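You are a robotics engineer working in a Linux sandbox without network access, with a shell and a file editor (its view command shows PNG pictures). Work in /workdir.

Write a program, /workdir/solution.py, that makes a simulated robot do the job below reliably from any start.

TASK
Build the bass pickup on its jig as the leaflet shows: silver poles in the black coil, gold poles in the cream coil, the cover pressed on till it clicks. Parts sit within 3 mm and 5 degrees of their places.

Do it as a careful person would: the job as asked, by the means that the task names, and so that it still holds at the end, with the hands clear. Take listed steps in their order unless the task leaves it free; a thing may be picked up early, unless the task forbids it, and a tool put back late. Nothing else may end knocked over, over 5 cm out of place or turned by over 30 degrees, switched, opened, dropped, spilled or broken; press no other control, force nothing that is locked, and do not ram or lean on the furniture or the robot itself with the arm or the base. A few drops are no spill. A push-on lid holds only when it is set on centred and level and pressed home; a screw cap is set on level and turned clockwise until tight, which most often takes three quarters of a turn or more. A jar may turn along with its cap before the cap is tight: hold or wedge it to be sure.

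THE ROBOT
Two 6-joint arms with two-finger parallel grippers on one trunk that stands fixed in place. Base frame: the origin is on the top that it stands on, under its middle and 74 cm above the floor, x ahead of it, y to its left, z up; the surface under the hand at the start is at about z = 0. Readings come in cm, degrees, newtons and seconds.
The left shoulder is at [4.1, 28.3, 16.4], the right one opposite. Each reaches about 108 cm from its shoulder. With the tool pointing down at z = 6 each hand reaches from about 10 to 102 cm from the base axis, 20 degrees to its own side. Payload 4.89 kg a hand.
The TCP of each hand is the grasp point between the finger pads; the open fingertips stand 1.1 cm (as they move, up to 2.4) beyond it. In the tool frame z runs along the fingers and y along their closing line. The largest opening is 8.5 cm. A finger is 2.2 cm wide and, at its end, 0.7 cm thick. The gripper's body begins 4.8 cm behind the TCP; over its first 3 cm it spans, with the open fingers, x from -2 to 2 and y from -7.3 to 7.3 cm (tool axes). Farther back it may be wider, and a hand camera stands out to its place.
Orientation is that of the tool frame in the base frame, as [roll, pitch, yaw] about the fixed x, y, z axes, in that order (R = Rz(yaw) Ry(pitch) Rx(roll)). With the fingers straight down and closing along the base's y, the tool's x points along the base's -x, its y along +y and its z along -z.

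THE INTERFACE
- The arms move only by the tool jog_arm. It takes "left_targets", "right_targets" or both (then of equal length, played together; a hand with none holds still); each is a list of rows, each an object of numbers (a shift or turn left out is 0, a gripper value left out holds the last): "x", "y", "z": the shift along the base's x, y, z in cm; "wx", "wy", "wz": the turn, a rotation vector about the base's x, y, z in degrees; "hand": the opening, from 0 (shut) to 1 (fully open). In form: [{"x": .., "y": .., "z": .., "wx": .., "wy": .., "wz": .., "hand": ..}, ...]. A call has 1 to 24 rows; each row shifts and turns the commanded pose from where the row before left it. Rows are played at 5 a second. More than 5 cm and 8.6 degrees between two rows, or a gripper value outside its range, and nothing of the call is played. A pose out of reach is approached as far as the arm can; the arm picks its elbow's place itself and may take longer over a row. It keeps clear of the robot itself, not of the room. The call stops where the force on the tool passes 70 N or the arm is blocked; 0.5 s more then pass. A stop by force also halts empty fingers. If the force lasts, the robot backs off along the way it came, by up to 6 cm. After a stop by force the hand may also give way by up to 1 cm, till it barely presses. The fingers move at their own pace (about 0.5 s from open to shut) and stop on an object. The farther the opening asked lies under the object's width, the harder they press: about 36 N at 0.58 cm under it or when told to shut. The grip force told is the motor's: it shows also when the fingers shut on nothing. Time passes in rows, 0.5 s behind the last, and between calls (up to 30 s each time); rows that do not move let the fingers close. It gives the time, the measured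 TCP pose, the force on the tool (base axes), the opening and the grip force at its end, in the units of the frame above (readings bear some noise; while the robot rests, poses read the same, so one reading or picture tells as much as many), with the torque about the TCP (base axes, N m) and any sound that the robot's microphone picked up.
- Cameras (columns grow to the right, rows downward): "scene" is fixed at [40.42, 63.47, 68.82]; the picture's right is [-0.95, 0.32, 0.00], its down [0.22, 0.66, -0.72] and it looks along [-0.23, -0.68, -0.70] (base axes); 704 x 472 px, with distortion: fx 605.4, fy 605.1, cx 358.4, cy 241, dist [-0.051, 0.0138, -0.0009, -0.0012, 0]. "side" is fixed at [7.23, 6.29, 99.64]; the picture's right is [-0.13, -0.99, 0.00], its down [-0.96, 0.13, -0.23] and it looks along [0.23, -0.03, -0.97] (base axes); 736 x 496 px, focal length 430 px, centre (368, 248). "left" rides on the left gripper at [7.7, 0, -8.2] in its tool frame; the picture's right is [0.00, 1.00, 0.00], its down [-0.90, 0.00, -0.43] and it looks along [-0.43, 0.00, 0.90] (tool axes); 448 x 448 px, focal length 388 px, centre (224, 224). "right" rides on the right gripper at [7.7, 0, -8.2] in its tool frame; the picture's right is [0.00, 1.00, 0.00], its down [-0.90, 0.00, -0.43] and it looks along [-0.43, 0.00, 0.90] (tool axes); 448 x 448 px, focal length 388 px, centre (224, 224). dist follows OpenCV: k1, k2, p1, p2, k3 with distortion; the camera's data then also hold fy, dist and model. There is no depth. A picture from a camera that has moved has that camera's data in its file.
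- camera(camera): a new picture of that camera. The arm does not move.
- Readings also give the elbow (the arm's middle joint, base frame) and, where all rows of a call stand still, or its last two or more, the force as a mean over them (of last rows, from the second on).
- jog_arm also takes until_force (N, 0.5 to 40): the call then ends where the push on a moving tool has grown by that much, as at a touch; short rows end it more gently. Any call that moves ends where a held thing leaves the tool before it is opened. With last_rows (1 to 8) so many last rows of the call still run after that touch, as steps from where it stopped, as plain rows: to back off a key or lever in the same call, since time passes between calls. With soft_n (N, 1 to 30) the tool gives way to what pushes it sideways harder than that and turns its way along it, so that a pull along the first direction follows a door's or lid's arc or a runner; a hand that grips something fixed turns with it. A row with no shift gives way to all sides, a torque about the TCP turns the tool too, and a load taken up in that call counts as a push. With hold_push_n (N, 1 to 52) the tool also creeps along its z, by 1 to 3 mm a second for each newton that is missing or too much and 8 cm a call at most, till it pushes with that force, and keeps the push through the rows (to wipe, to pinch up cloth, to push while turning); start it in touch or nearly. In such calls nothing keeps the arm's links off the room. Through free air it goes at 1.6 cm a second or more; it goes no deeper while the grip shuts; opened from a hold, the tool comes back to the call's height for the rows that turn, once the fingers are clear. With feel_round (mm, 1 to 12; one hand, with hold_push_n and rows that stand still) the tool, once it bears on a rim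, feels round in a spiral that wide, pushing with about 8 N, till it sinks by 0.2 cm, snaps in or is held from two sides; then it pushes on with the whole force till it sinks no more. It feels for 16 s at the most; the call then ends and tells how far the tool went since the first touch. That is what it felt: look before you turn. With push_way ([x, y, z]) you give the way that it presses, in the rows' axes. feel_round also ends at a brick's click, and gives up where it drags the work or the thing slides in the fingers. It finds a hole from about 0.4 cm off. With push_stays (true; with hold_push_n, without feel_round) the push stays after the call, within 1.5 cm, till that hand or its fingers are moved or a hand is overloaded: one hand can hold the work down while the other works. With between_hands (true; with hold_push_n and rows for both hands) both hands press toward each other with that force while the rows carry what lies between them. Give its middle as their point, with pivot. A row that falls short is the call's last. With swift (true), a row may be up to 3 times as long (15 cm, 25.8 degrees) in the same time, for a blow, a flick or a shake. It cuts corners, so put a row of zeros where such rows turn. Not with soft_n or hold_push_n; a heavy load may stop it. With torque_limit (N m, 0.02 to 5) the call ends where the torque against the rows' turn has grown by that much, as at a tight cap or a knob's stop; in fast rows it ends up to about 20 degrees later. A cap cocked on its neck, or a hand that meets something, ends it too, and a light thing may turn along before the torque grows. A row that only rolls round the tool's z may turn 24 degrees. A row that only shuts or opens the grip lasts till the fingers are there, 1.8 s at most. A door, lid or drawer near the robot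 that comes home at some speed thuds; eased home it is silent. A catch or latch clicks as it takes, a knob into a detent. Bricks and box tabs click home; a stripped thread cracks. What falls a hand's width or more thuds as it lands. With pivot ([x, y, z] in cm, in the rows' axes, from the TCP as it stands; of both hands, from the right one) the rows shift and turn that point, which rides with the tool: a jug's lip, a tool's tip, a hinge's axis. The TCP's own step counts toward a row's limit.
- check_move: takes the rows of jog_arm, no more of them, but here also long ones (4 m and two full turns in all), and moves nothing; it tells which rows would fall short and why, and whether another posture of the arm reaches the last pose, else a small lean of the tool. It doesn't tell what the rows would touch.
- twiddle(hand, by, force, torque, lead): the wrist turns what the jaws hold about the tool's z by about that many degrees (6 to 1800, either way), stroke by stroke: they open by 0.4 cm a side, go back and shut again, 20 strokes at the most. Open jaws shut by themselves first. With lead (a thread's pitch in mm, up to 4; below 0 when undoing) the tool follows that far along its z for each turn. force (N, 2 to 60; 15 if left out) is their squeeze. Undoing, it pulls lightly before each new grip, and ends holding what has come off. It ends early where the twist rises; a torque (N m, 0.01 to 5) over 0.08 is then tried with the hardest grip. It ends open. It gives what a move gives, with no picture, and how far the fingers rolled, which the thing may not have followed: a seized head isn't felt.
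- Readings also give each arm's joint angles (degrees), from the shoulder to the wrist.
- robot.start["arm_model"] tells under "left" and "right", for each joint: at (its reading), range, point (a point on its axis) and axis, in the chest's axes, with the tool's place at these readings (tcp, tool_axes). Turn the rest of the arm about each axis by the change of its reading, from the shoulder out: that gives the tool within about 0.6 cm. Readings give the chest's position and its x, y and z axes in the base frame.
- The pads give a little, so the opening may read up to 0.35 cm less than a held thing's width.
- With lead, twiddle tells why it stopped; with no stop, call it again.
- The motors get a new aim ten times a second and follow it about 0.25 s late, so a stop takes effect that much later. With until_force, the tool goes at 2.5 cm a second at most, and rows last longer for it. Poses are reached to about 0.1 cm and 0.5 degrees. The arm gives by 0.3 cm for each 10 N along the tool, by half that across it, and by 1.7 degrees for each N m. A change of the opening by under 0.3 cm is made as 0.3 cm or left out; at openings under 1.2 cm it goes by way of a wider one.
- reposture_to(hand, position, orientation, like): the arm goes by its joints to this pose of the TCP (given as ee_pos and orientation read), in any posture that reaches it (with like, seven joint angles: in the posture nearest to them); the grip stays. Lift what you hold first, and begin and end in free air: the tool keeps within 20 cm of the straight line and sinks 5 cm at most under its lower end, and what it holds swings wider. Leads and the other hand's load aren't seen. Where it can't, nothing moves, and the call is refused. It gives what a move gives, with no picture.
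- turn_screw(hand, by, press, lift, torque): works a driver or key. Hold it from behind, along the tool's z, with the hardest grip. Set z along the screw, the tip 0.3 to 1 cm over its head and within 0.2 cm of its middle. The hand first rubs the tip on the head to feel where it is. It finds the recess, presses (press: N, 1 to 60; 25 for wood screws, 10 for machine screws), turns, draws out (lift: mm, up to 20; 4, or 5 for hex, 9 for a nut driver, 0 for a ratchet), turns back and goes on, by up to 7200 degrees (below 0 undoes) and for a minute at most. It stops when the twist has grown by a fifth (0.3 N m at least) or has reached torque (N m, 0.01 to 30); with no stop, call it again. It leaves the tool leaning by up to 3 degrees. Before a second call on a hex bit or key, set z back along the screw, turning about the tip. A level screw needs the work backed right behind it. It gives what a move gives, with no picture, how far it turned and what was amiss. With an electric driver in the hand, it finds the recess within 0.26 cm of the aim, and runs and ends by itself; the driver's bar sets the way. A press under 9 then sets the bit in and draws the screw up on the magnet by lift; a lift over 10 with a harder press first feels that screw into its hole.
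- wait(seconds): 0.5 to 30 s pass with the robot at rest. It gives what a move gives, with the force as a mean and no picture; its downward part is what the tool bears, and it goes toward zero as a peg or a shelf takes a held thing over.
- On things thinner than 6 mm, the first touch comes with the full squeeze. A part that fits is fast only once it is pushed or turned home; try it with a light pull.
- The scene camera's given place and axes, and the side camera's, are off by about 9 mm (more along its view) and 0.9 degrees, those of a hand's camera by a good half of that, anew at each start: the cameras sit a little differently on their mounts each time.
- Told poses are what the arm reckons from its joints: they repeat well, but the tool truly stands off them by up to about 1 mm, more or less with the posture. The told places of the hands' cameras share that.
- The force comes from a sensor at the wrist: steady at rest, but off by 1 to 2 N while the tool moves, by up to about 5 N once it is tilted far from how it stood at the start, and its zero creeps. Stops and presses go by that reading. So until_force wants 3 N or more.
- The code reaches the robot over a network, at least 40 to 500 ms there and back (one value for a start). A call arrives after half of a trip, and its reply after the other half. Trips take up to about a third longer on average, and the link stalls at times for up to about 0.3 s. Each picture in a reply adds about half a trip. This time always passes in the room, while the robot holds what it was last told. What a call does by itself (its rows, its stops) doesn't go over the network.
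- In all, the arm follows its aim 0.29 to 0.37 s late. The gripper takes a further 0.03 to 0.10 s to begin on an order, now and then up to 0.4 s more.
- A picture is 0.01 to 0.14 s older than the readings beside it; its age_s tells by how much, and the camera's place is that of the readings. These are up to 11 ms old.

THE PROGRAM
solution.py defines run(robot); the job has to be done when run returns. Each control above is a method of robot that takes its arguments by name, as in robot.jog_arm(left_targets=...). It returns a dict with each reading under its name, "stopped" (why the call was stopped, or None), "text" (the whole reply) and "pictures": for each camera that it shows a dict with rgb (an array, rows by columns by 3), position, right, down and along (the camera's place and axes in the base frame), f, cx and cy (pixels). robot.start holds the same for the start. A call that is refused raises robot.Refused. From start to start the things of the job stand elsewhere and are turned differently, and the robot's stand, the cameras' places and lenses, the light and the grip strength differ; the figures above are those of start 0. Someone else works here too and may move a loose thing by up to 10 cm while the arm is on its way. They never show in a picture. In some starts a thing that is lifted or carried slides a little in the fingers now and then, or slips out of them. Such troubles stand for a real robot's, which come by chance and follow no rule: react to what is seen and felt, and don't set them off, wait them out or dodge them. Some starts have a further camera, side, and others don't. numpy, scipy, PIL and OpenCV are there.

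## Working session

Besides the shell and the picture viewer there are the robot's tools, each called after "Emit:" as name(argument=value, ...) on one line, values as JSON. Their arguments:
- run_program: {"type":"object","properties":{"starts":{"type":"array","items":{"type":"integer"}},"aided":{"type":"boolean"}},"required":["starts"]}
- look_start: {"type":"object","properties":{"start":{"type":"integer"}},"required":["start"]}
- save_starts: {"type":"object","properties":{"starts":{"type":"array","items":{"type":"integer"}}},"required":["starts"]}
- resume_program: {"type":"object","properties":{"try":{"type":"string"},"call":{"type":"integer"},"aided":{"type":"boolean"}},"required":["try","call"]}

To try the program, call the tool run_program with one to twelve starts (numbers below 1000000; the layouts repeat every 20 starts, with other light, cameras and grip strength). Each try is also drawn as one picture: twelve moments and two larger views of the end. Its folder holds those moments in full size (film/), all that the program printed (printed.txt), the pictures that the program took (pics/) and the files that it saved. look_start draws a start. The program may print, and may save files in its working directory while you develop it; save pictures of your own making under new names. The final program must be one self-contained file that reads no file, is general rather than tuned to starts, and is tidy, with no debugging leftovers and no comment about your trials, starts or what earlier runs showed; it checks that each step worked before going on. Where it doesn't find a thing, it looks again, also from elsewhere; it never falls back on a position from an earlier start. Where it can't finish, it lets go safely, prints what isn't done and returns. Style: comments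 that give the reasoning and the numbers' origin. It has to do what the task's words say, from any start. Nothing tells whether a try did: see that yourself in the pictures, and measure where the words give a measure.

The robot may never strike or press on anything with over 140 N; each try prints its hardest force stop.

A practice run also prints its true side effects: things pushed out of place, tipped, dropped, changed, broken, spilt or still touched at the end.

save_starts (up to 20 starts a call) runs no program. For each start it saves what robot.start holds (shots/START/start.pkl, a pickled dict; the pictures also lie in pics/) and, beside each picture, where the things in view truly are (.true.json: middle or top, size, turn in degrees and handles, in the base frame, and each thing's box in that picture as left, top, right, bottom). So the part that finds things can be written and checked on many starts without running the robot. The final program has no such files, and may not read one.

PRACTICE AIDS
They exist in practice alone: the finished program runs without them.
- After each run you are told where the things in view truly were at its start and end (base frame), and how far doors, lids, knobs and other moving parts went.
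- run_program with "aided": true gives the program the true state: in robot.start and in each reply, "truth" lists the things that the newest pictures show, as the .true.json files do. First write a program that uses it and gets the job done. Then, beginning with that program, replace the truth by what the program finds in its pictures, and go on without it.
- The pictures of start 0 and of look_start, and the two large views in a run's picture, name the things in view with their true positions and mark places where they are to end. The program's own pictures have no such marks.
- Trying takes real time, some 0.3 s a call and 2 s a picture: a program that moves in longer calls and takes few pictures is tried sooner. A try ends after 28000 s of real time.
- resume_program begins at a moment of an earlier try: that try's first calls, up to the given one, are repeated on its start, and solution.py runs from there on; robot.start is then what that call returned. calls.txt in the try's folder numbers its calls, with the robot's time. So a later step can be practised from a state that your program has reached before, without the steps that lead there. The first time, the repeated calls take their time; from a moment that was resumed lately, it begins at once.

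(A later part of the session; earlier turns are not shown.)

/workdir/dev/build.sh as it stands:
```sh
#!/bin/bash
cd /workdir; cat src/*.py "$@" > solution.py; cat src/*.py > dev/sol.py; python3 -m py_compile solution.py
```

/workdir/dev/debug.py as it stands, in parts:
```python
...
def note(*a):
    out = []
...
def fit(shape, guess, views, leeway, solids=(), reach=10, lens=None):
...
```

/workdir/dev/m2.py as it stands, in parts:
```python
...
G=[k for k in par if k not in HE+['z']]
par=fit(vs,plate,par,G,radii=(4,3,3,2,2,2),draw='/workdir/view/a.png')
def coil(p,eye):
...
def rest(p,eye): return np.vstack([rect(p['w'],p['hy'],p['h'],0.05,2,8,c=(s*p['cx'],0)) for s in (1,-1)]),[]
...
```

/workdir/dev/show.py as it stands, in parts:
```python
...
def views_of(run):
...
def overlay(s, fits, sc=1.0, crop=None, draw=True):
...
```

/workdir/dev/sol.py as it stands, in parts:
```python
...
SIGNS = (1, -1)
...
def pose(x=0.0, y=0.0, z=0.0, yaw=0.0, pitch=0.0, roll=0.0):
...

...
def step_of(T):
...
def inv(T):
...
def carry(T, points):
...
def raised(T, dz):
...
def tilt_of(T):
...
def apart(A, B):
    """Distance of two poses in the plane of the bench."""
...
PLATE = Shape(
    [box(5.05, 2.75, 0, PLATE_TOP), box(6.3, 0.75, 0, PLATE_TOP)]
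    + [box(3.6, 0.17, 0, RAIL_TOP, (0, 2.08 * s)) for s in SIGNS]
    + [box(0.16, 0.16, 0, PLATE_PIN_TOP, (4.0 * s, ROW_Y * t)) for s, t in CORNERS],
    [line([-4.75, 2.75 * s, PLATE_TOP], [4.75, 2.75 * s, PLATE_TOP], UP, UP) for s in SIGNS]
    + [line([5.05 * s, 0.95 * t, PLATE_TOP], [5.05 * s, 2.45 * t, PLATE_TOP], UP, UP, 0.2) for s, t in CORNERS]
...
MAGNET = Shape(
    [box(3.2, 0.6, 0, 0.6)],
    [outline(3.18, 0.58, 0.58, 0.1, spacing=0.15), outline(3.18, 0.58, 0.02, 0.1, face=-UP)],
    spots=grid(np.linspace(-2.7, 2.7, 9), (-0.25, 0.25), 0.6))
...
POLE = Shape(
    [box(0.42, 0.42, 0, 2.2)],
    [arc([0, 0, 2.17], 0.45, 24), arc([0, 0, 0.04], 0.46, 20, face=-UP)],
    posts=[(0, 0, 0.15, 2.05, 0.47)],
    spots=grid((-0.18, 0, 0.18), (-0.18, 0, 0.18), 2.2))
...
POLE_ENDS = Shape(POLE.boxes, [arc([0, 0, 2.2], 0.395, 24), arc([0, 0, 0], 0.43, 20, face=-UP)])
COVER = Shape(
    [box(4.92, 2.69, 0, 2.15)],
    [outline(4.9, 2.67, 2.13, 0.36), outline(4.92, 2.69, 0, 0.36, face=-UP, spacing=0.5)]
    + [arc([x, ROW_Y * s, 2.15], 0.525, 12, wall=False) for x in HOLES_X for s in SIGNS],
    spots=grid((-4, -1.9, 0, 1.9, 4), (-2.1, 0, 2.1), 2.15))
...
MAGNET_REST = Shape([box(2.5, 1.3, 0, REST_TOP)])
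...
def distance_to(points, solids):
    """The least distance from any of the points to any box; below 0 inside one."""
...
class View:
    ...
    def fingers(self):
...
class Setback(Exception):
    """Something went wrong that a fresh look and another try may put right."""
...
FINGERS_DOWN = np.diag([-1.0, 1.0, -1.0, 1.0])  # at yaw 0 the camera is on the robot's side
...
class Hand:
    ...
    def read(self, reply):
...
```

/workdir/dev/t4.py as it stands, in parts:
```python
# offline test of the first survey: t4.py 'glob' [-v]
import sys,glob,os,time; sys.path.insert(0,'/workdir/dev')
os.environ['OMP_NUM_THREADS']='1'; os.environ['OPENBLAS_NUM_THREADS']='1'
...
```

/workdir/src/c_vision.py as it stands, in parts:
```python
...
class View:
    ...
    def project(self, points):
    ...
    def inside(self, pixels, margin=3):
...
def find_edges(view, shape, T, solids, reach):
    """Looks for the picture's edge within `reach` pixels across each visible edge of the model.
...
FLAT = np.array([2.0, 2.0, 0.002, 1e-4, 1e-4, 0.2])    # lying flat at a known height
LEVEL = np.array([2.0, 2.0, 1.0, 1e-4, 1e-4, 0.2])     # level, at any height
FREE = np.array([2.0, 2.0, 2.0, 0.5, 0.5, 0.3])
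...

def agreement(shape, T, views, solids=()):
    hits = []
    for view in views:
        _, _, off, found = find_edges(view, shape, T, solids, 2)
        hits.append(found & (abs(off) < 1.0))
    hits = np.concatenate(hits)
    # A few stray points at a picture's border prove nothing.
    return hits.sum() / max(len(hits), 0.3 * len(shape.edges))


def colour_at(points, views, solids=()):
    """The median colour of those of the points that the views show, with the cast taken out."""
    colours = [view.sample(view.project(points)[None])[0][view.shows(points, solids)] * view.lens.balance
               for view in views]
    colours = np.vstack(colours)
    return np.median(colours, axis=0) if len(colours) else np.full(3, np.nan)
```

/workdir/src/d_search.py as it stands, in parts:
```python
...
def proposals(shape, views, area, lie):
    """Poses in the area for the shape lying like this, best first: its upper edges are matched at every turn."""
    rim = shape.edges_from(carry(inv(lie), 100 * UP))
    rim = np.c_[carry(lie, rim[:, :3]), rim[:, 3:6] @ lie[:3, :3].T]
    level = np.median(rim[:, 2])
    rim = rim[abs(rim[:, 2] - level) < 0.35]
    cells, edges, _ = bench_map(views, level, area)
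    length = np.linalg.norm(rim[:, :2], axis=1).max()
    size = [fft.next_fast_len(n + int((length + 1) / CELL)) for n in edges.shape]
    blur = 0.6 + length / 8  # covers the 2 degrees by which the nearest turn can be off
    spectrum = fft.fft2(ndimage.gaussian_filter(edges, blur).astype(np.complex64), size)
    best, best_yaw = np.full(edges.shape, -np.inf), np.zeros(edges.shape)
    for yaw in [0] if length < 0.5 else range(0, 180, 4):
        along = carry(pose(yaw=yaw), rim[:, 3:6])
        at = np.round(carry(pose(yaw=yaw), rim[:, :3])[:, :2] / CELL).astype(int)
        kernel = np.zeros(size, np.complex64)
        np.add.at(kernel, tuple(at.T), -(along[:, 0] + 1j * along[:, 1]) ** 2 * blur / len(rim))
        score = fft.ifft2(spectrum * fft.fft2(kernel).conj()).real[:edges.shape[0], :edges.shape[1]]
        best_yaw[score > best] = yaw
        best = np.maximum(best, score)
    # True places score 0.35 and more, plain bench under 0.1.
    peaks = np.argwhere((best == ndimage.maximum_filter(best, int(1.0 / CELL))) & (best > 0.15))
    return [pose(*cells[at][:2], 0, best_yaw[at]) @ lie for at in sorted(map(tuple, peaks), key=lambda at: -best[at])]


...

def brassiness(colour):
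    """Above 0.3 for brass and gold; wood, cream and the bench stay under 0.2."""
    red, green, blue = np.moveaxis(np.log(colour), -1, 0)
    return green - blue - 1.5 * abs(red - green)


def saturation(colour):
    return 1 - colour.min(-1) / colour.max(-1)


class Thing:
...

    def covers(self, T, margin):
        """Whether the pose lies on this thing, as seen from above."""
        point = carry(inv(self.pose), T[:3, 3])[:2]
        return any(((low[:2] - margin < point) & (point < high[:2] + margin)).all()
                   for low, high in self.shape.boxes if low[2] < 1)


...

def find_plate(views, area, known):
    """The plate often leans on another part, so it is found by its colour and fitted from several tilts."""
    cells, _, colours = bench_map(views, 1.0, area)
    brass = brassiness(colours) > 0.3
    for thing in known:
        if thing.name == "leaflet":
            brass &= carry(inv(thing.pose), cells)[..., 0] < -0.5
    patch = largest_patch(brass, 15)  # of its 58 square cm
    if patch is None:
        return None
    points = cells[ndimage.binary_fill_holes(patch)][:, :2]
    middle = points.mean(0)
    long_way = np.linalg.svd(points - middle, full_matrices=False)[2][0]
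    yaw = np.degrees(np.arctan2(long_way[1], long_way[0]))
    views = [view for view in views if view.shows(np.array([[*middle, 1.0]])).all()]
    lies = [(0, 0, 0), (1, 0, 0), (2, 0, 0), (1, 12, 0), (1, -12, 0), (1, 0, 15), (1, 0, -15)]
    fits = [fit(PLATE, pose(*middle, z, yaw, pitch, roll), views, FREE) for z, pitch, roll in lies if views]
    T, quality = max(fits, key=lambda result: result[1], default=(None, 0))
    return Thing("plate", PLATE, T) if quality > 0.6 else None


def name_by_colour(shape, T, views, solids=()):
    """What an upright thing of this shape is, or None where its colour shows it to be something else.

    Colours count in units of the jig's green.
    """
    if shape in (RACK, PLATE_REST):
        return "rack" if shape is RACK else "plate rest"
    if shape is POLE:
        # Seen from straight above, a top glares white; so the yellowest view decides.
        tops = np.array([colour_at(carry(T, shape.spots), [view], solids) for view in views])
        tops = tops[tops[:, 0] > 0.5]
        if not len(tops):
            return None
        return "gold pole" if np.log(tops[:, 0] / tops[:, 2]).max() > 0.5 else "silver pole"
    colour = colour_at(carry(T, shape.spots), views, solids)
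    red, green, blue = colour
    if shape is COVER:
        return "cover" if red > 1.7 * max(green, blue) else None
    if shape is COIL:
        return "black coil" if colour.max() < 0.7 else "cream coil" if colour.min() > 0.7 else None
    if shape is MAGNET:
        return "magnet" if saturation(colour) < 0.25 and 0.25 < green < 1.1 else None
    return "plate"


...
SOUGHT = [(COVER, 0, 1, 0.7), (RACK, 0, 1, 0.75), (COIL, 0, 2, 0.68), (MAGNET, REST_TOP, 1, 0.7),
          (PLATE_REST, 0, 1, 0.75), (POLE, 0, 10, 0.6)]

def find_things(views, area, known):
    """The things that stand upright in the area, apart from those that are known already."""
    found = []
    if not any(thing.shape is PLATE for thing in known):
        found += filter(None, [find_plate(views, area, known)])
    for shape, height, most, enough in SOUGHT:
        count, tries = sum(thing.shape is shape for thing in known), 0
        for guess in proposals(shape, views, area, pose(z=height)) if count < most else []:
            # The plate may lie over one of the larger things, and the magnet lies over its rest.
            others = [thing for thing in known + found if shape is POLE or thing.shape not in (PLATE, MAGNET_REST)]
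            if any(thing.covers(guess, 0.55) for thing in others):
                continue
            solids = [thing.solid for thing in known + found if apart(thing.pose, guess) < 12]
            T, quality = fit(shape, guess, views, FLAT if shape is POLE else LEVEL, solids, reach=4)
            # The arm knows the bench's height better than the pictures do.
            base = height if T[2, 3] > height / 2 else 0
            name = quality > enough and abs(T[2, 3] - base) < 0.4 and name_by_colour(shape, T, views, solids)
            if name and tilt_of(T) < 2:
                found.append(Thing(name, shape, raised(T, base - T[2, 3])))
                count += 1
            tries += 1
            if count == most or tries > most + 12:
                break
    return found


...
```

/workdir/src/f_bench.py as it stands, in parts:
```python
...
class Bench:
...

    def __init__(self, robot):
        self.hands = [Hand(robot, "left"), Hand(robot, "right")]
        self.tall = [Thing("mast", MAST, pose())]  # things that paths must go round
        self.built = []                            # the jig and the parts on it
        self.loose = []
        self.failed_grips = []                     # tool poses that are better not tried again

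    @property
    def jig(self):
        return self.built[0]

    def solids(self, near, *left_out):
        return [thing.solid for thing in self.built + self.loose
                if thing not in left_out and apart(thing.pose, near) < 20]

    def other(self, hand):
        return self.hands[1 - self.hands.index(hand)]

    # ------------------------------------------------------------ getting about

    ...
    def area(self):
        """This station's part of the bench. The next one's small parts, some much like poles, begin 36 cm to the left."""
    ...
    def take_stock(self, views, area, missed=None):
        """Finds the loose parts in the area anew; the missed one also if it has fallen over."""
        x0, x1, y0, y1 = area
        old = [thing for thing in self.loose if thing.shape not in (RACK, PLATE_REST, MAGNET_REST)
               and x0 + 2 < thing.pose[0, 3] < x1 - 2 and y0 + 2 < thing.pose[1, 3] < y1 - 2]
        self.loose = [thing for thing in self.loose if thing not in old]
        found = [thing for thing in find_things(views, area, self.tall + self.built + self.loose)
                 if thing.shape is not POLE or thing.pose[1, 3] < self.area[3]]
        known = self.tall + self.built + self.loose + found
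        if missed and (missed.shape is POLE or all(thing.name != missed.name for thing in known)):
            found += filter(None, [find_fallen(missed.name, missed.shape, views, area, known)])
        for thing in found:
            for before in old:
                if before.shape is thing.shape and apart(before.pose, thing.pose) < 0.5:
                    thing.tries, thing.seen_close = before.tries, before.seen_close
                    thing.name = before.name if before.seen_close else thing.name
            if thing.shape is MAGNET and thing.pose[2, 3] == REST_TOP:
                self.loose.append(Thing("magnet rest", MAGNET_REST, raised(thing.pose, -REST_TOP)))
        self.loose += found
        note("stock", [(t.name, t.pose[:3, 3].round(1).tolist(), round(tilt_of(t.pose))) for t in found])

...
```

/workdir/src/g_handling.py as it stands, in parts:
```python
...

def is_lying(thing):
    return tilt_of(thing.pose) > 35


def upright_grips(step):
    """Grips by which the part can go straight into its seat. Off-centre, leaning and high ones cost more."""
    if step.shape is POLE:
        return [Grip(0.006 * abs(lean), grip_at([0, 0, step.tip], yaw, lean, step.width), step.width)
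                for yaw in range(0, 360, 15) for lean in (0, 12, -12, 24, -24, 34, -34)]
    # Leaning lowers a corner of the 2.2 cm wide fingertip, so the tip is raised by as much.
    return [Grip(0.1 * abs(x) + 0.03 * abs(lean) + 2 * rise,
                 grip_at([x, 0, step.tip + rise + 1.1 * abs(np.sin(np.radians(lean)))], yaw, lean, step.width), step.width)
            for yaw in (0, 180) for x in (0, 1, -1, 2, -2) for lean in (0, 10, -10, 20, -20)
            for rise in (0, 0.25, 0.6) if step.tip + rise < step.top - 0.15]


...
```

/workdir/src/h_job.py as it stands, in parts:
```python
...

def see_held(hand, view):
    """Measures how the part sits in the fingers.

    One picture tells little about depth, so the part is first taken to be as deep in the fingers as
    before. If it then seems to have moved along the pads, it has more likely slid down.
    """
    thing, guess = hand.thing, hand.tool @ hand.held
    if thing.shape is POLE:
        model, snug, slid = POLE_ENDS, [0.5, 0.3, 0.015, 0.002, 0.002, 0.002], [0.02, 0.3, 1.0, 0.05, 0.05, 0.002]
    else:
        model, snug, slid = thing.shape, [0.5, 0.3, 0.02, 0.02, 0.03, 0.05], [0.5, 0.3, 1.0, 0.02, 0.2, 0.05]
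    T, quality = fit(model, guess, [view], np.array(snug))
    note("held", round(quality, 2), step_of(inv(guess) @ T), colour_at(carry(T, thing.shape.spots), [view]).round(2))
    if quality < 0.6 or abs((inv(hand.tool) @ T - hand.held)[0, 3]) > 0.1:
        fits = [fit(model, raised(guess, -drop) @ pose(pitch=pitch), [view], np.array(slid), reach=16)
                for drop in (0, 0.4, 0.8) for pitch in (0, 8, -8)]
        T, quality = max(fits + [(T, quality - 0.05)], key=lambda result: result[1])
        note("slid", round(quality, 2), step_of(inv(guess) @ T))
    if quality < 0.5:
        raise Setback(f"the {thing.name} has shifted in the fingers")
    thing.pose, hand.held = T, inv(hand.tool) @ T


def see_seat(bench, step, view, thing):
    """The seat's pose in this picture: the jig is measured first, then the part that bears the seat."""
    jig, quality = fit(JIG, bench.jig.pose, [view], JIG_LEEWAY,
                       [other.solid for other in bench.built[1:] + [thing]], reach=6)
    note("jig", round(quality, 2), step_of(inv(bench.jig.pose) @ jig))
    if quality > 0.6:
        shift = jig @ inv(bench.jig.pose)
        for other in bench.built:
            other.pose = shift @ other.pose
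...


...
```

```bash
cd /workdir; cat > dev/ed.py <<'EOF'
def sub(p, a, b):
    p='/workdir/src/'+p if '/' not in p else p
    s=open(p).read(); assert s.count(a)==1, (p, a[:60], s.count(a)); open(p,'w').write(s.replace(a,b))
def cut(p, a, b, new):
    """replace from marker a up to (not including) marker b"""
    p='/workdir/src/'+p
    s=open(p).read(); i=s.index(a); j=s.index(b,i) if b else len(s); open(p,'w').write(s[:i]+new+s[j:])
EOF
python3 - <<'EOF'
import sys; sys.path.insert(0,'/workdir/dev')
from ed import *
cut('c_vision.py','def agreement(','def colour_at','''def agreement(shape, T, views, solids=()):
    """The share of the visible edges that are found within a pixel.

    The tool's told pose errs with the arm's posture, so pictures taken from different places
    differ by up to 3 pixels: among several, each may be shifted as a whole.
    """
    hits = []
    for view in views:
        _, normal, off, found = find_edges(view, shape, T, solids, 2 if len(views) == 1 else 4)
        shift = np.zeros(2)
        for scale in (4, 1, 0.5) if len(views) > 1 else ():
            weighted = normal.T * found / (1 + ((off - normal @ shift) / scale) ** 2)
            shift = np.linalg.solve(weighted @ normal + 0.5 * np.eye(2), weighted @ off)
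        hits.append(found & (abs(off - normal @ shift) < 1.0))
    hits = np.concatenate(hits)
    # A few stray points at a picture's border prove nothing.
    return hits.sum() / max(len(hits), 0.3 * len(shape.edges))


''')
cut('d_search.py','def find_plate(','def name_by_colour','')
cut('d_search.py','def brassiness(','def saturation','')
cut('d_search.py','def find_things(',None,'''def showing(views, T):
    return [view for view in views if view.inside(view.project(T[:3, 3]), margin=-30)]


def find_upright(views, area, known):
    """The things that stand upright in the area, apart from those that are known already."""
    found = []
    for shape, height, most, enough in SOUGHT:
        count, tries = sum(thing.shape is shape for thing in known), 0
        for guess in proposals(shape, views, area, pose(z=height)) if count < most else []:
            # The plate may lie over one of the larger things, and the magnet lies over its rest.
            others = [thing for thing in known + found if shape is POLE or thing.shape not in (PLATE, MAGNET_REST)]
            seen_in = showing(views, guess)
            if not seen_in or any(thing.covers(guess, 0.55) for thing in others):
                continue
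            solids = [thing.solid for thing in known + found if apart(thing.pose, guess) < 12]
            T, quality = fit(shape, guess, seen_in, FLAT if shape is POLE else LEVEL, solids, reach=4)
            # The arm knows the bench's height better than the pictures do.
            base = height if T[2, 3] > height / 2 else 0
            name = quality > enough and abs(T[2, 3] - base) < 0.4 and name_by_colour(shape, T, seen_in, solids)
            if name and tilt_of(T) < 2:
                found.append(Thing(name, shape, raised(T, base - T[2, 3])))
                count += 1
            tries += 1
            if count == most or tries > most + 12:
                break
    return found


def about_middle(shape, T):
    return pose(z=shape.size[2] / 2) @ T @ pose(z=-shape.size[2] / 2)


def rests(shape, T, solids):
    """Whether a thing could lie like this: on the bench or on another thing, and sunk into neither."""
    points = carry(T, shape.skin)
    return -0.35 < min(points[:, 2].min(), distance_to(points, solids)) < 0.45


def find_askew(name, shape, views, area, known):
    """A part that may lean on something, lie on top of it, or lie on its side; or None."""
    solids = [thing.solid for thing in known]
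    _, width, height = shape.size
    lies = [pose()] + [pose(0, s * height / 2, width / 2, roll=90 * s) for s in {PLATE: (), COVER: SIGNS}.get(shape, (1,))]
    # The things on the bench offer ledges up to the finished pickup's height.
    guesses = [T for lie in lies for ledge in (0, 1.1, 2.4, 3.4, 4.5)
               for T in proposals(shape, views, area, raised(lie, ledge))[:12 if shape is POLE else 4]
               if min(carry(T, shape.skin)[:, 2].min(), distance_to(carry(T, shape.skin), solids)) < 1.5]

    def ranked(guesses):
        fits = [fit(shape, T, showing(views, T), FREE, solids, reach=6) for T in guesses if len(showing(views, T))]
        return sorted((result for result in fits if rests(shape, result[0], solids)), key=lambda result: -result[1])

    best = ranked(guesses)[:3]
    tilts = [pose(pitch=12 * s) for s in SIGNS] + [pose(roll=20 * s) for s in SIGNS]
    best += ranked([T @ about_middle(shape, tilt) for T, _ in best for tilt in tilts])
    for T, quality in sorted(best, key=lambda result: -result[1]):
        if T[2, 2] < 0 and shape not in (PLATE, COVER):  # the others are alike above and below
            T = T @ about_middle(shape, pose(roll=180))
        thing = Thing(name, shape, T)
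        thing.views = showing(views, T)
        note("askew", name, round(quality, 2), T[:3, 3].round(1), round(tilt_of(T)))
        if quality > 0.7 and (thing.lying or name_by_colour(shape, T, thing.views, solids) == name):
            return thing
    return None

''')
sub('d_search.py','''    def covers(self''','''    @property
    def lying(self):
        return tilt_of(self.pose) > 35

    def covers(self''')
sub('d_search.py','''    rim = rim[abs(rim[:, 2] - level) < 0.35]''','''    rim = rim[abs(rim[:, 2] - level) < 0.5]''')
sub('d_search.py','''    level = np.median(rim[:, 2])''','''    level = np.sort(rim[:, 2])[len(rim) // 2]''')
cut('f_bench.py','        found = [thing for thing in find_things','        for thing in found:','''        found = []

        def known():
            return self.tall + self.built + self.loose + found

        if all(thing.shape is not PLATE for thing in known()):  # it mostly leans on another part
            found += filter(None, [find_askew("plate", PLATE, views, area, known())])
        found += [thing for thing in find_upright(views, area, known())
                  if thing.shape is not POLE or thing.pose[1, 3] < self.area[3]]
        if missed and (missed.shape is POLE or all(thing.name != missed.name for thing in known())):
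            found += filter(None, [find_askew(missed.name, missed.shape, views, area, known())])
''')
cut('g_handling.py','def is_lying','def upright_grips','')
import re
for f in 'g_handling.py','h_job.py':
    p='/workdir/src/'+f; s=open(p).read(); s=re.sub(r'is_lying\((\w+)\)',r'\1.lying',s); open(p,'w').write(s)
EOF
bash dev/build.sh dev/debug.py; python3 dev/t4.py '012*' '011*'
```

```text
011_start0 10v 14s coi 0.92 cov 0.94 pla 0.98 pol 0.78 FALSE(silver pole 0.62 at [19.7 31.2  1.1] near knurled nut 10.6) MISSED(bar magnet [36.1, 21.3, 1.3])
011_start1 10v 16s coi 0.94 cov 0.99 mag 0.91 pla 0.98 pol 0.77 FALSE(silver pole 0.63 at [43.6 26.6  1.1] near black coil 4.8)
011_start2 10v 15s coi 0.99 cov 0.90 mag 0.91 pla 0.97 pol 0.74 
011_start3 10v 17s coi 0.98 cov 0.99 pla 0.97 pol 0.82 FALSE(silver pole 0.73 at [-5.  -6.7  1.1] near gold pole piece 12.5) FALSE(silver pole 0.66 at [ -3.9 -23.5   1.1] near gold pole piece 17.6) MISSED(bar magnet [35.9, 11.8, 1.3])
011_start4 10v 18s coi 0.75 cov 0.98 mag 0.95 pla 0.84 pol 0.78 plate d0.43 colour colour FALSE(silver pole 0.61 at [26.8 17.   1.1] near bar magnet 3.0) no plate rest
011_start6 10v 17s coi 0.98 cov 0.92 mag 0.92 pol 0.74 colour FALSE(gold pole 0.61 at [33.7 26.   1.1] near base plate 6.2) MISSED(base plate [37.2, 20.9, 2.0]) no plate rest
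011_start7 10v 18s coi 0.96 cov 0.96 mag 0.90 pla 0.97 pol 0.81 FALSE(silver pole 0.65 at [  4.9 -16.2   1.1] near silver pole piece 1.3) FALSE(silver pole 0.72 at [ 18.3 -24.9   1.1] near silver pole piece 1.3)
011_start8 10v 18s coi 0.98 cov 0.99 mag 0.98 pla 0.96 pol 0.79 
012_start10 10v 17s coi 0.97 cov 1.00 mag 0.98 pla 0.99 pol 0.70 FALSE(silver pole 0.65 at [17.  33.6  1.1] near base plate 3.8) FALSE(silver pole 0.64 at [-5.3 -4.2  1.1] near gold pole piece 19.1) no plate rest
012_start11 10v 19s coi 0.87 cov 0.99 mag 0.97 pla 0.97 pol 0.72 
012_start12 10v 17s coi 0.91 cov 0.93 pla 0.99 pol 0.83 colour MISSED(bar magnet [31.7, 27.0, 1.3])
012_start13 10v 18s coi 0.96 cov 0.95 mag 0.97 pol 0.81 colour FALSE(gold pole 0.63 at [41.1  2.9  1.1] near cream coil 2.3) MISSED(base plate [42.4, 8.3, 2.1]) MISSED(cream coil [40.9, 5.2, 0.7])
012_start14 10v 18s coi 0.95 cov 0.91 pla 0.98 pol 0.76 FALSE(silver pole 0.63 at [35.7 17.1  1.1] near bar magnet 2.8) MISSED(bar magnet [34.8, 14.5, 1.3])
012_start15 10v 18s coi 0.97 cov 0.92 mag 0.98 pla 0.98 pol 0.80 FALSE(silver pole 0.63 at [19.7 31.7  1.1] near plate rest 10.1)
012_start16 10v 18s coi 0.93 cov 0.96 mag 1.00 pla 0.94 pol 0.72 colour
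012_start17 10v 18s coi 0.98 cov 0.98 pla 0.97 pol 0.79 colour MISSED(bar magnet [34.0, 28.6, 1.3])
012_start18 10v 17s coi 0.93 cov 0.99 mag 0.96 pla 0.99 pol 0.75 
012_start19 10v 18s coi 0.97 cov 0.99 mag 0.97 pla 1.00 pol 0.82 
012_start3 10v 18s coi 0.96 cov 0.98 pla 0.96 pol 0.86 FALSE(silver pole 0.64 at [-4.8 -6.2  1.1] near gold pole piece 12.5) MISSED(bar magnet [35.9, 11.8, 1.3])
012_start9 10v 18s coi 0.96 cov 0.96 pla 0.85 pol 0.68 colour MISSED(bar magnet [31.9, 13.9, 1.3])
```

```bash
cd /workdir; python3 - <<'EOF'
import sys; sys.path.insert(0,'/workdir/dev')
from ed import *
cut('d_search.py','def rests(','    for T, quality in sorted(best','''def find_askew(name, shape, views, area, known):
    """A part that may lean on something, lie on top of it, or lie on its side; or None."""
    solids = [thing.solid for thing in known]

    def rests(T, slack):
        """Whether it is on the bench or on a thing, and sunk into neither. The plate may hide what bears it."""
        points = carry(T, shape.skin)
        return -slack < min(points[:, 2].min(), distance_to(points, solids)) < slack + (2.2 if shape is PLATE else 0)

    def ranked(guesses):
        fits = [fit(shape, T, showing(views, T), FREE, solids, reach=6 if shape is POLE else 10)
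                for T in guesses if rests(T, 1.5) and showing(views, T)]
        return sorted((result for result in fits if rests(result[0], 0.4)), key=lambda result: -result[1])

    _, width, height = shape.size
    lies = [pose()] + [pose(0, s * height / 2, width / 2, roll=90 * s) for s in {PLATE: (), COVER: SIGNS}.get(shape, (1,))]
    # The things on the bench offer ledges up to the finished pickup's height.
    best = ranked([T for lie in lies for ledge in (0, 1.1, 2.3, 3.4, 4.5)
                   for T in proposals(shape, views, area, raised(lie, ledge))[:12 if shape is POLE else 3]])[:3]
    tilts = [pose(pitch=12 * s) for s in SIGNS] + [pose(roll=18 * s) for s in SIGNS]
    best += ranked([T @ about_middle(shape, tilt) for T, _ in best for tilt in tilts])
''')
EOF
bash dev/build.sh dev/debug.py; python3 dev/t4.py '012_start1[0-7]' '012_start9' '011_start[0346]' | cut -c1-230
```

```text
011_start0 10v 18s coi 0.92 cov 0.94 pla 0.98 pol 0.78 FALSE(silver pole 0.62 at [19.7 31.2  1.1] near knurled nut 10.6) MISSED(bar magnet [36.1, 21.3, 1.3])
011_start3 10v 18s coi 0.98 cov 0.99 pla 0.97 pol 0.82 FALSE(silver pole 0.73 at [-5.  -6.7  1.1] near gold pole piece 12.5) FALSE(silver pole 0.66 at [ -3.9 -23.5   1.1] near gold pole piece 17.6) MISSED(bar magnet [35.9, 11.8, 1
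011_start4 10v 21s coi 0.98 cov 0.98 mag 0.95 pla 0.99 pol 0.78 colour colour FALSE(silver pole 0.61 at [26.8 17.   1.1] near bar magnet 3.0) FALSE(gold pole 0.65 at [19.8 18.1  1.1] near plate rest 4.5) no plate rest
011_start6 10v 21s coi 0.98 cov 0.92 mag 0.92 pla 0.99 pol 0.74 colour no plate rest
012_start10 10v 19s coi 0.97 cov 1.00 mag 0.98 pla 0.99 pol 0.70 FALSE(silver pole 0.65 at [17.  33.6  1.1] near base plate 3.8) FALSE(silver pole 0.64 at [-5.3 -4.2  1.1] near gold pole piece 19.1) no plate rest
012_start11 10v 21s coi 0.87 cov 0.99 mag 0.97 pla 0.97 pol 0.72 
012_start12 10v 19s coi 0.91 cov 0.93 pla 0.99 pol 0.83 colour MISSED(bar magnet [31.7, 27.0, 1.3])
012_start13 10v 21s coi 0.91 cov 0.95 mag 0.97 pla 0.99 pol 0.81 colour
012_start14 10v 21s coi 0.95 cov 0.91 pla 0.98 pol 0.76 FALSE(silver pole 0.63 at [35.7 17.1  1.1] near bar magnet 2.8) MISSED(bar magnet [34.8, 14.5, 1.3])
012_start15 10v 21s coi 0.97 cov 0.92 mag 0.98 pla 0.98 pol 0.80 FALSE(silver pole 0.63 at [19.7 31.7  1.1] near plate rest 10.1)
012_start16 10v 20s coi 0.93 cov 0.96 mag 1.00 pla 0.94 pol 0.72 colour
012_start17 10v 19s coi 0.98 cov 0.98 pla 0.97 pol 0.79 colour MISSED(bar magnet [34.0, 28.6, 1.3])
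012_start9 10v 20s coi 0.96 cov 0.96 pla 0.95 pol 0.68 colour MISSED(bar magnet [31.9, 13.9, 1.3])
```

```bash
cd /workdir; cat > dev/t8.py <<'EOF'
# in-hand fits: snug against slid, on true and on falsified guesses
from t4 import *
import collections
def jobs(run):
    S=views_of(run); L=open(f'/workdir/runs/{run}/notes.txt').read().split('\n'); out=[]
    for a,b in zip(L,L[1:]):
        if ' gap ' in a and ' held ' in b:
            j=int(b.split()[0][1:]); f=S[j]['fits'][0]; sh=getattr(sol,f['shape']); v=S[j]['view']
            if sh is POLE: continue
            if sh is POLE_ENDS and np.random.rand()<.5: continue
            for drop,pitch in (0,0),(.25,0),(.5,0),(.4,8):
                class H: pass
                h=H(); h.tool=v.tool; h.thing=Thing('x',POLE if sh is POLE_ENDS else sh,None)
                tip=v.tool@pose(z=1.6)   # about the pads
                g=raised(tip@pose(pitch=pitch)@inv(tip)@f['guess'],drop); h.held=inv(v.tool)@g
                try: see_held(h,v); e=step_of(inv(f['guess'])@h.thing.pose)
                except Setback: e=np.full(6,np.nan)
                out.append((f['shape'],drop,pitch,e,run,j))
    return out
if __name__=='__main__':
    runs=sorted(os.path.basename(p) for p in glob.glob('/workdir/runs/'+sys.argv[1]))
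    D=collections.defaultdict(list)
    with mp.Pool(2) as P:
        for o in P.imap(jobs,runs):
            for sh,d,p,e,run,j in o:
                D[sh,d,p].append(np.r_[e[:3],np.degrees(e[3:])])
                if d==0 and not(abs(e[:3]).max()<.13 and abs(e[3:]).max()<.03): print(run,j,sh,D[sh,d,p][-1])
    for k,v in sorted(D.items()):
        v=np.array(v); print(k,len(v),'nan',np.isnan(v[:,0]).sum(),'bad',((abs(v[:,0])>.15)|(abs(v[:,2])>.2)|(abs(v[:,4])>3)).sum(),'rms',np.sqrt(np.nanmean(v**2,0)))
EOF
python3 - <<'EOF'
import sys; sys.path.insert(0,'/workdir/dev')
from ed import *
cut('h_job.py','def see_held','def see_seat','''def see_held(hand, view):
    """Measures how the part sits in the fingers.

    One picture tells little about depth, so the part is taken to be as deep in the fingers as before,
    unless the picture agrees clearly better with its having slid down and swung between the pads.
    """
    thing, guess = hand.thing, hand.tool @ hand.held
    model = POLE_ENDS if thing.shape is POLE else thing.shape
    along = 0.03 if thing.shape is POLE else 0.5  # a pole is too small to tell a shift along the pads from one in depth
    T, quality = fit(model, guess, [view], np.array([0.1, 0.3, 0.015, 0.03, 0.01, 0.03]), reach=4)
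    note("held", round(quality, 2), step_of(inv(guess) @ T))
    pads = hand.tool @ pose(z=1.5)
    fits = [fit(model, raised(pads @ pose(pitch=swing) @ inv(pads) @ guess, -drop), [view],
                np.array([along, 0.3, 1.0, 0.03, 0.2, 0.03]), reach=6)
            for drop in (0, 0.3, 0.6, 0.9) for swing in (0, 8, -8, 16, -16)]
    slid, slid_quality = max(fits, key=lambda result: result[1])
    change = abs(step_of(inv(guess) @ slid))
    if slid_quality > quality + 0.1 and (change[:3].max() > 0.2 or change[4] > np.radians(4)):
        T, quality = slid, slid_quality
        note("slid", round(quality, 2), step_of(inv(guess) @ T))
    if quality < 0.5:
        raise Setback(f"the {thing.name} has shifted in the fingers")
    thing.pose, hand.held = T, inv(hand.tool) @ T


''')
EOF
bash dev/build.sh dev/debug.py; time python3 dev/t8.py '012*'
```

```text
012_start10 22 PLATE [ 0.1   0.07 -0.44 -0.12 -9.55 -0.14]
012_start13 83 POLE_ENDS [-0.26  0.04  0.17 -0.1   4.02  0.01]
012_start16 30 MAGNET [ 0.06 -0.03 -0.33  0.01 -2.25  0.18]
012_start9 34 MAGNET [ 0.13  0.04  0.21 -0.01 -2.6   0.03]
('COIL', 0, 0) 20 nan 0 bad 0 rms [0.05 0.04 0.   0.14 0.22 0.11]
('COIL', 0.25, 0) 20 nan 0 bad 2 rms [0.07 0.04 0.11 0.12 0.55 0.13]
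('COIL', 0.4, 8) 20 nan 0 bad 0 rms [0.06 0.04 0.08 0.11 0.55 0.11]
('COIL', 0.5, 0) 20 nan 0 bad 0 rms [0.06 0.04 0.08 0.11 0.48 0.11]
('COVER', 0, 0) 7 nan 0 bad 0 rms [0.04 0.07 0.01 0.26 0.14 0.17]
('COVER', 0.25, 0) 7 nan 0 bad 0 rms [0.04 0.07 0.03 0.28 0.39 0.17]
('COVER', 0.4, 8) 7 nan 0 bad 0 rms [0.04 0.08 0.04 0.31 0.42 0.18]
('COVER', 0.5, 0) 7 nan 0 bad 0 rms [0.05 0.07 0.04 0.32 0.3  0.18]
('MAGNET', 0, 0) 11 nan 0 bad 2 rms [0.05 0.05 0.12 0.05 1.04 0.33]
('MAGNET', 0.25, 0) 11 nan 0 bad 9 rms [0.22 0.05 0.22 0.05 4.28 0.44]
('MAGNET', 0.4, 8) 11 nan 0 bad 5 rms [ 0.29  0.05  0.29  0.13 12.25  0.56]
('MAGNET', 0.5, 0) 11 nan 0 bad 4 rms [0.17 0.05 0.21 0.07 6.86 0.53]
('PLATE', 0, 0) 11 nan 0 bad 1 rms [0.05 0.03 0.13 0.24 2.88 0.11]
('PLATE', 0.25, 0) 11 nan 0 bad 1 rms [0.07 0.03 0.13 0.26 3.05 0.12]
('PLATE', 0.4, 8) 11 nan 0 bad 1 rms [0.06 0.03 0.14 0.28 2.87 0.11]
('PLATE', 0.5, 0) 11 nan 0 bad 1 rms [0.06 0.03 0.14 0.33 3.05 0.11]
('POLE_ENDS', 0, 0) 26 nan 0 bad 1 rms [0.07 0.04 0.03 0.23 0.79 0.  ]
('POLE_ENDS', 0.25, 0) 26 nan 0 bad 15 rms [0.09 0.04 0.2  0.22 0.45 0.  ]
('POLE_ENDS', 0.4, 8) 26 nan 0 bad 6 rms [0.16 0.04 0.22 0.24 2.64 0.01]
('POLE_ENDS', 0.5, 0) 26 nan 0 bad 7 rms [0.08 0.04 0.2  0.23 1.22 0.  ]
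real	0m30.660s
user	0m55.150s
sys	0m1.765s
```

```bash
cd /workdir; python3 - <<'EOF'
import sys; sys.path.insert(0,'/workdir/dev')
from ed import *
sub('h_job.py','''    along = 0.03 if thing.shape is POLE else 0.5  # a pole is too small to tell a shift along the pads from one in depth
    T, quality = fit(model, guess, [view], np.array([0.1, 0.3, 0.015, 0.03, 0.01, 0.03]), reach=4)''','''    # Only the larger parts have enough edges to tell a shift along the pads from one in depth.
    along = 0.01 if thing.shape in (POLE, MAGNET) else 0.3
    T, quality = fit(model, guess, [view], np.array([along, 0.3, 0.01, 0.03, 0.005, 0.03]), reach=4)''')
EOF
bash dev/build.sh dev/debug.py; python3 dev/t8.py '012*' | grep -v -e COIL -e COVER -e PLATE; cat > dev/t9.py <<'EOF'
from t4 import *
ims=[]
for run in 9,10,12,14,15,16,17,19:
    S=views_of('012_start%d'%run); s=[s for s in S[20:] if s['fits'] and s['fits'][0]['shape']=='MAGNET' and s['gap']<1.3][0]
    f=s['fits'][0]; T,q=fit(MAGNET,f['guess'],[s['view']],np.array([.01,.3,.01,.03,.005,.03]),reach=4)
    im=overlay(s,[dict(f,T=T)],1.5,[*s['view'].project(carry(T,[0,0,.6])),100])[:,240:432].copy(); cv2.putText(im,'%d %.2f'%(run,q),(4,14),0,0.5,(255,255,255),1); ims.append(im)
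cv2.imwrite('/workdir/view/a.png',np.hstack(ims))
EOF
python3 dev/t9.py
```

```text
012_start12 62 POLE_ENDS [nan nan nan nan nan nan]
012_start13 83 POLE_ENDS [-0.26  0.04  0.17 -0.1   4.02  0.01]
012_start14 53 POLE_ENDS [nan nan nan nan nan nan]
012_start14 69 POLE_ENDS [nan nan nan nan nan nan]
012_start16 30 MAGNET [-0.15 -0.03 -0.5   0.08  6.32 -0.24]
012_start18 54 POLE_ENDS [nan nan nan nan nan nan]
012_start18 75 POLE_ENDS [-0.3  -0.07  0.25  0.22  0.23 -0.01]
012_start18 84 POLE_ENDS [nan nan nan nan nan nan]
012_start19 49 POLE_ENDS [nan nan nan nan nan nan]
012_start9 34 MAGNET [ 0.13  0.04  0.2  -0.01 -2.54  0.03]
('MAGNET', 0, 0) 11 nan 0 bad 2 rms [0.06 0.05 0.16 0.04 2.05 0.36]
('MAGNET', 0.25, 0) 11 nan 0 bad 6 rms [ 0.19  0.04  0.32  0.07 10.49  0.53]
('MAGNET', 0.4, 8) 11 nan 0 bad 5 rms [ 0.19  0.05  0.27  0.08 10.39  0.35]
('MAGNET', 0.5, 0) 11 nan 0 bad 4 rms [ 0.16  0.05  0.29  0.06 10.47  0.48]
('POLE_ENDS', 0, 0) 33 nan 6 bad 2 rms [0.08 0.04 0.06 0.21 0.78 0.  ]
('POLE_ENDS', 0.25, 0) 33 nan 6 bad 7 rms [0.15 0.03 0.13 0.22 2.06 0.01]
('POLE_ENDS', 0.4, 8) 33 nan 0 bad 4 rms [0.11 0.04 0.15 0.28 0.92 0.01]
('POLE_ENDS', 0.5, 0) 33 nan 0 bad 7 rms [0.11 0.04 0.13 0.24 0.88 0.01]
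```

View /workdir/view/a.png

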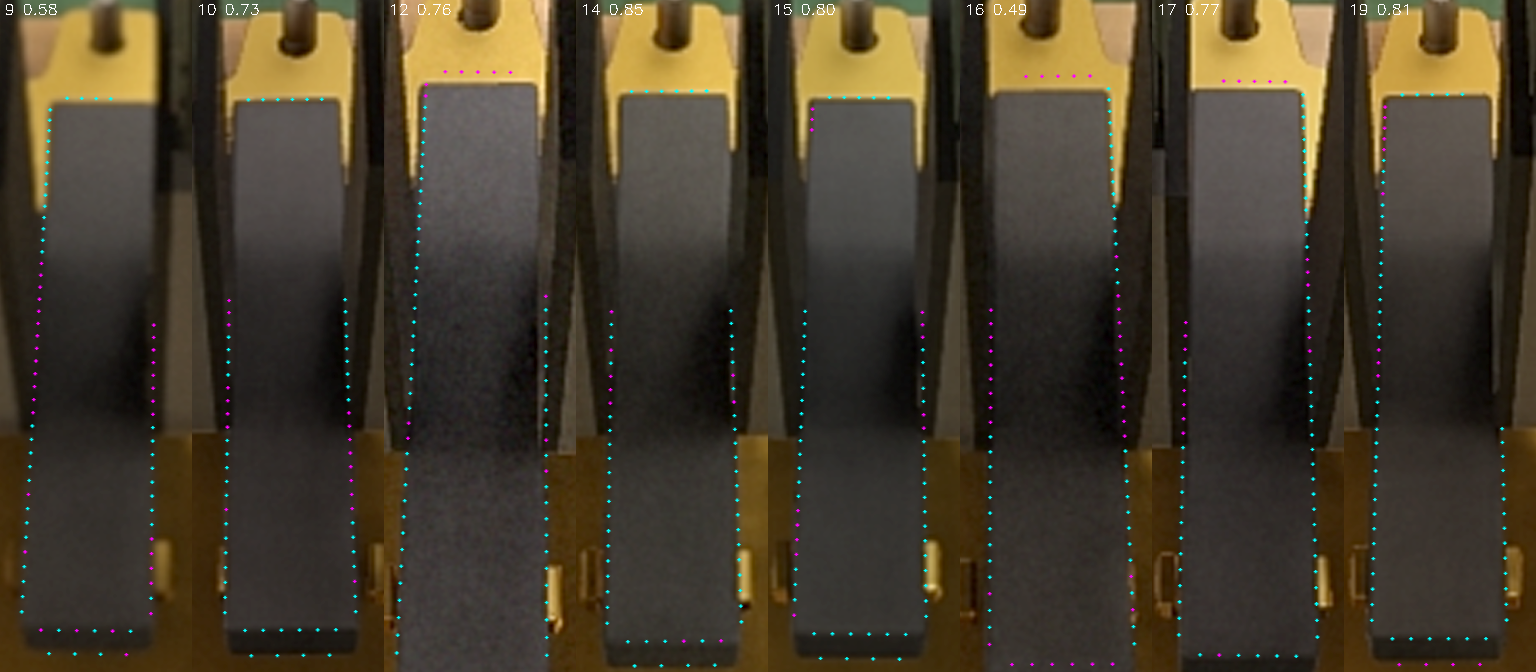

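```bash
cd /workdir; cat > dev/t9.py <<'EOF'
from t4 import *
ims=[]
for run in 12,16,17,10:
    S=views_of('012_start%d'%run); j=[i for i,s in enumerate(S) if i>20 and s['fits'] and s['fits'][0]['shape']=='MAGNET' and s['gap']<1.3][0]
    for i in j-1,j:
        s=S[i]; v=s['view']; f=s['fits'][0]
        r=step_of(inv(s['tool'])@v.told)
        print(run,i,r[:3],np.degrees(r[3:]),'guess',step_of(inv(s['tool'])@f['guess']@FINGERS_DOWN)[:3],'fit',step_of(inv(s['tool'])@f['T'])[:3],s['pic'].get('age_s'))
        if i==j-1: c=v.project(carry(f['T'],[0,0,.6]))
        im=overlay(s,[],1.5,[*c,100],False)[:,240:432].copy(); cv2.putText(im,'%d %d'%(run,i),(4,14),0,0.5,(255,255,255),1); ims.append(im)
cv2.imwrite('/workdir/view/a.png',np.hstack(ims))
EOF
python3 dev/t9.py; grep -E '^#(28|29) ' runs/012_start16/moves.txt | cut -c1-200
```

```text
12 29 [ 7.64 -0.02 -8.06] [-19.97 -19.93  88.38] guess [ 0.02 -0.04  2.63] fit [ 0.07 -0.04  2.63] 0.023
12 30 [ 7.74  0.   -8.04] [-20.   -20.    88.28] guess [0.07 0.   2.64] fit [ 0.15 -0.04  2.64] 0.026
16 29 [ 7.62  0.01 -8.11] [-19.98 -20.09  88.31] guess [ 0.   -0.01  2.69] fit [-0.02 -0.01  2.69] 0.038
16 30 [ 7.7   0.   -8.07] [-19.95 -19.82  88.31] guess [-0.02  0.    2.68] fit [ 0.12 -0.    2.68] 0.025
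17 29 [ 8.04 -0.05 -7.93] [-20.   -19.97  88.39] guess [ 0.01 -0.02  2.64] fit [-0.   -0.04  2.64] 0.029
17 30 [ 8.02 -0.02 -7.85] [-19.97 -19.97  88.4 ] guess [-0.   -0.    2.65] fit [ 0.04 -0.01  2.65] 0.046
10 30 [ 7.7  -0.04 -8.09] [-19.93 -20.04  88.42] guess [ 0.03 -0.01  2.63] fit [ 0.01 -0.    2.63] 0.03
10 31 [ 7.7   0.02 -8.09] [-19.95 -19.95  88.43] guess [0.01 0.   2.65] fit [-0.    0.03  2.65] 0.032
#28 t144.6 l 2 {} at [31.95 29.39  6.16] yaw 82 tw 80/80 off [-0.03  0.01  0.02] [-0.1  0.1  0.2] gap 2.41 F [0.1 0.4 0.3] None []
#28 t148.1 l 14 {'until_force': 5} at [31.98 29.39  3.69] yaw 82 tw 80/80 off [0.   0.01 0.05] [-0.1  0.1  0.2] gap 2.41 F [ 0.4 -0.2  1.2] None []
#29 t149.3 l 1 {} at [31.98 29.39  3.68] yaw 82 tw 80/80 off [0.   0.01 0.04] [-0.1  0.1  0.2] gap 1.19 F [0.1 0.1 1.3] None []
#29 t151.2 l 6 {} at [31.92 29.39  9.62] yaw 82 tw 80/80 off [-0.06  0.01 -0.02] [-0.1  0.1  0.2] gap 1.19 F [ 0.6  0.3 -0.2] None []
#29 t157.8 l 25 {} at [29.79  8.02  6.26] yaw -90 tw -54/-54 off [-0.06  0.03  0.05] [-0.2  0.1  0.2] gap 1.19 F [-0.5 -0.2  0.6] None []
```

View /workdir/view/a.png

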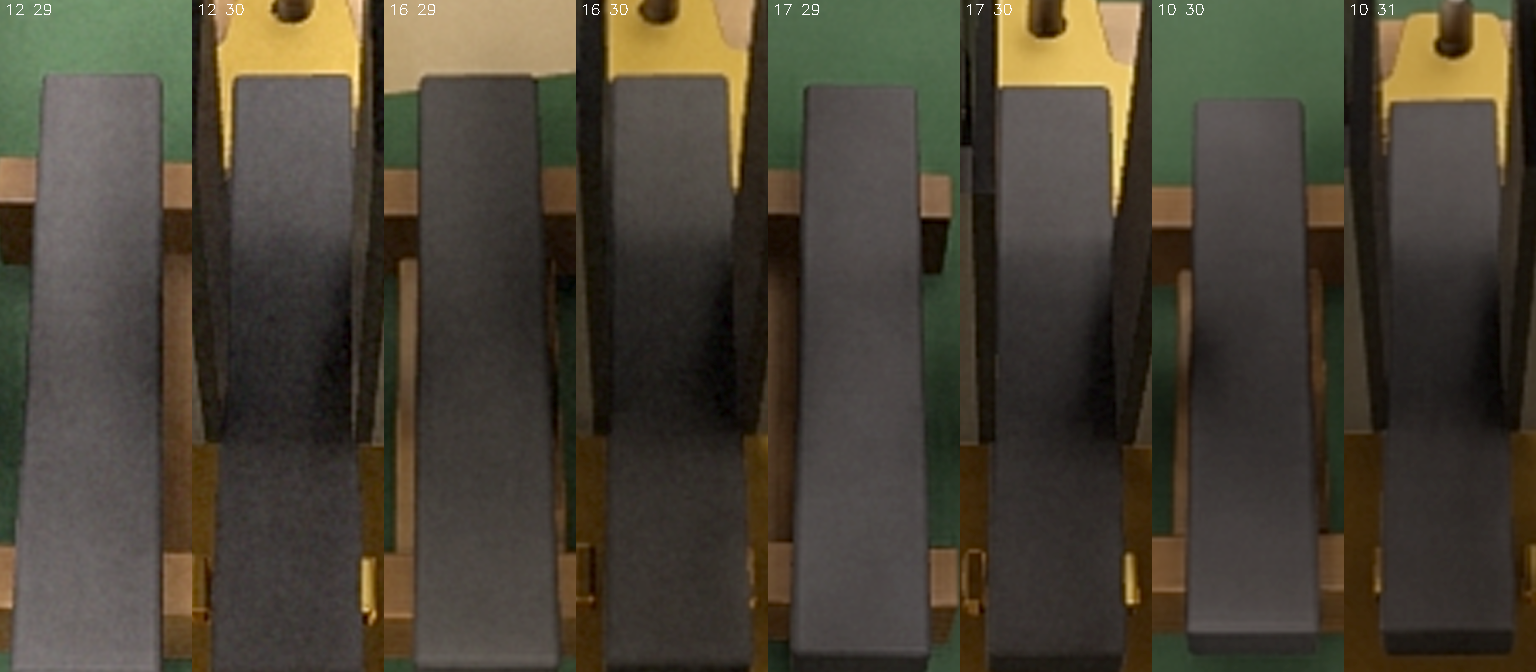

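```bash
cd /workdir; cat > dev/t9.py <<'EOF'
from t4 import *
np.set_printoptions(precision=3)
for run in 16,18:
    S=views_of('012_start%d'%run)
    print({k:v for k,v in S[29]['pic'].items() if k!='rgb'})
    for side in 'left','right':
        R=[inv(s['tool'])@s['view'].told for s in S if s['side']==side]
        d=np.array([step_of(inv(R[0])@r) for r in R]); d[:,3:]=np.degrees(d[:,3:])
        print(run,side,len(R),'sd',d.std(0),'max',abs(d-np.median(d,0)).max(0))
    for i in 3,4,5,12,13,14: print(i,S[i]['pic']['position'],carry(S[i]['tool'],np.median([(inv(s['tool'])@s['view'].told)[:3,3] for s in S if s['side']==S[i]['side']],0)))
EOF
python3 dev/t9.py; cat start0/pics/000_left.json; ls runs/012_start16/pics | head -3; cat runs/012_start16/pics/$(ls runs/012_start16/pics | grep json | sed -n 30p)
```

```text
{'position': array([30.9 , 21.86, 11.81]), 'right': array([-0.99 ,  0.142,  0.   ]), 'down': array([0.128, 0.894, 0.43 ]), 'along': array([ 0.061,  0.425, -0.903]), 'f': 387.8, 'cx': 224.0, 'cy': 224.0, 'age_s': 0.038}
16 left 41 sd [0.024 0.027 0.016 0.083 0.059 0.041] max [0.053 0.072 0.039 0.163 0.158 0.091]
16 right 20 sd [0.055 0.029 0.014 0.056 0.075 0.038] max [0.15  0.072 0.033 0.128 0.172 0.096]
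3 [20.08  4.08 31.82] [20.061  4.045 31.798]
4 [29.87 -5.19 16.77] [29.867 -5.218 16.779]
5 [26.28  7.38 21.07] [26.278  7.355 21.083]
12 [36.09 -8.92 31.83] [36.093 -8.915 31.843]
13 [20.09 -3.91 31.87] [20.103 -3.915 31.873]
14 [30.13 20.7  16.8 ] [30.15  20.618 16.821]
{'position': array([24.6 , 23.45, 11.71]), 'right': array([ 0.99 , -0.142, -0.005]), 'down': array([-0.126, -0.894,  0.43 ]), 'along': array([-0.066, -0.425, -0.903]), 'f': 387.8, 'cx': 224.0, 'cy': 224.0, 'age_s': 0.051}
18 left 150 sd [0.031 0.033 0.017 0.088 0.062 0.048] max [0.093 0.098 0.046 0.248 0.164 0.169]
18 right 140 sd [0.061 0.072 0.025 0.087 0.058 0.047] max [0.183 0.185 0.072 0.25  0.205 0.12 ]
3 [20.1   3.98 31.8 ] [20.058  3.996 31.792]
4 [19.91 -9.63 16.74] [19.924 -9.552 16.75 ]
5 [16.39  3.04 21.1 ] [16.39   3.068 21.099]
12 [36.08 -9.1  31.83] [36.09  -9.095 31.807]
13 [20.09 -4.15 31.83] [20.042 -4.115 31.81 ]
14 [20.01 15.45 16.83] [19.89  15.487 16.821]
{"position": [43.85, 22.16, 41.34], "right": [0.0011, 1.0, -0.0024], "down": [0.9017, -0.0, 0.4323], "along": [0.4323, -0.0027, -0.9017], "f": 387.8, "cx": 224.0, "cy": 224.0, "age_s": 0.127}000_left.json
000_left.png
000_right.json
{"position": [35.92, -2.08, 29.06], "right": [-0.9852, 0.1716, 0.0036], "down": [0.1675, 0.9574, 0.2351], "along": [0.0369, 0.2322, -0.9719], "f": 387.8, "cx": 224.0, "cy": 224.0, "age_s": 0.039}
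```

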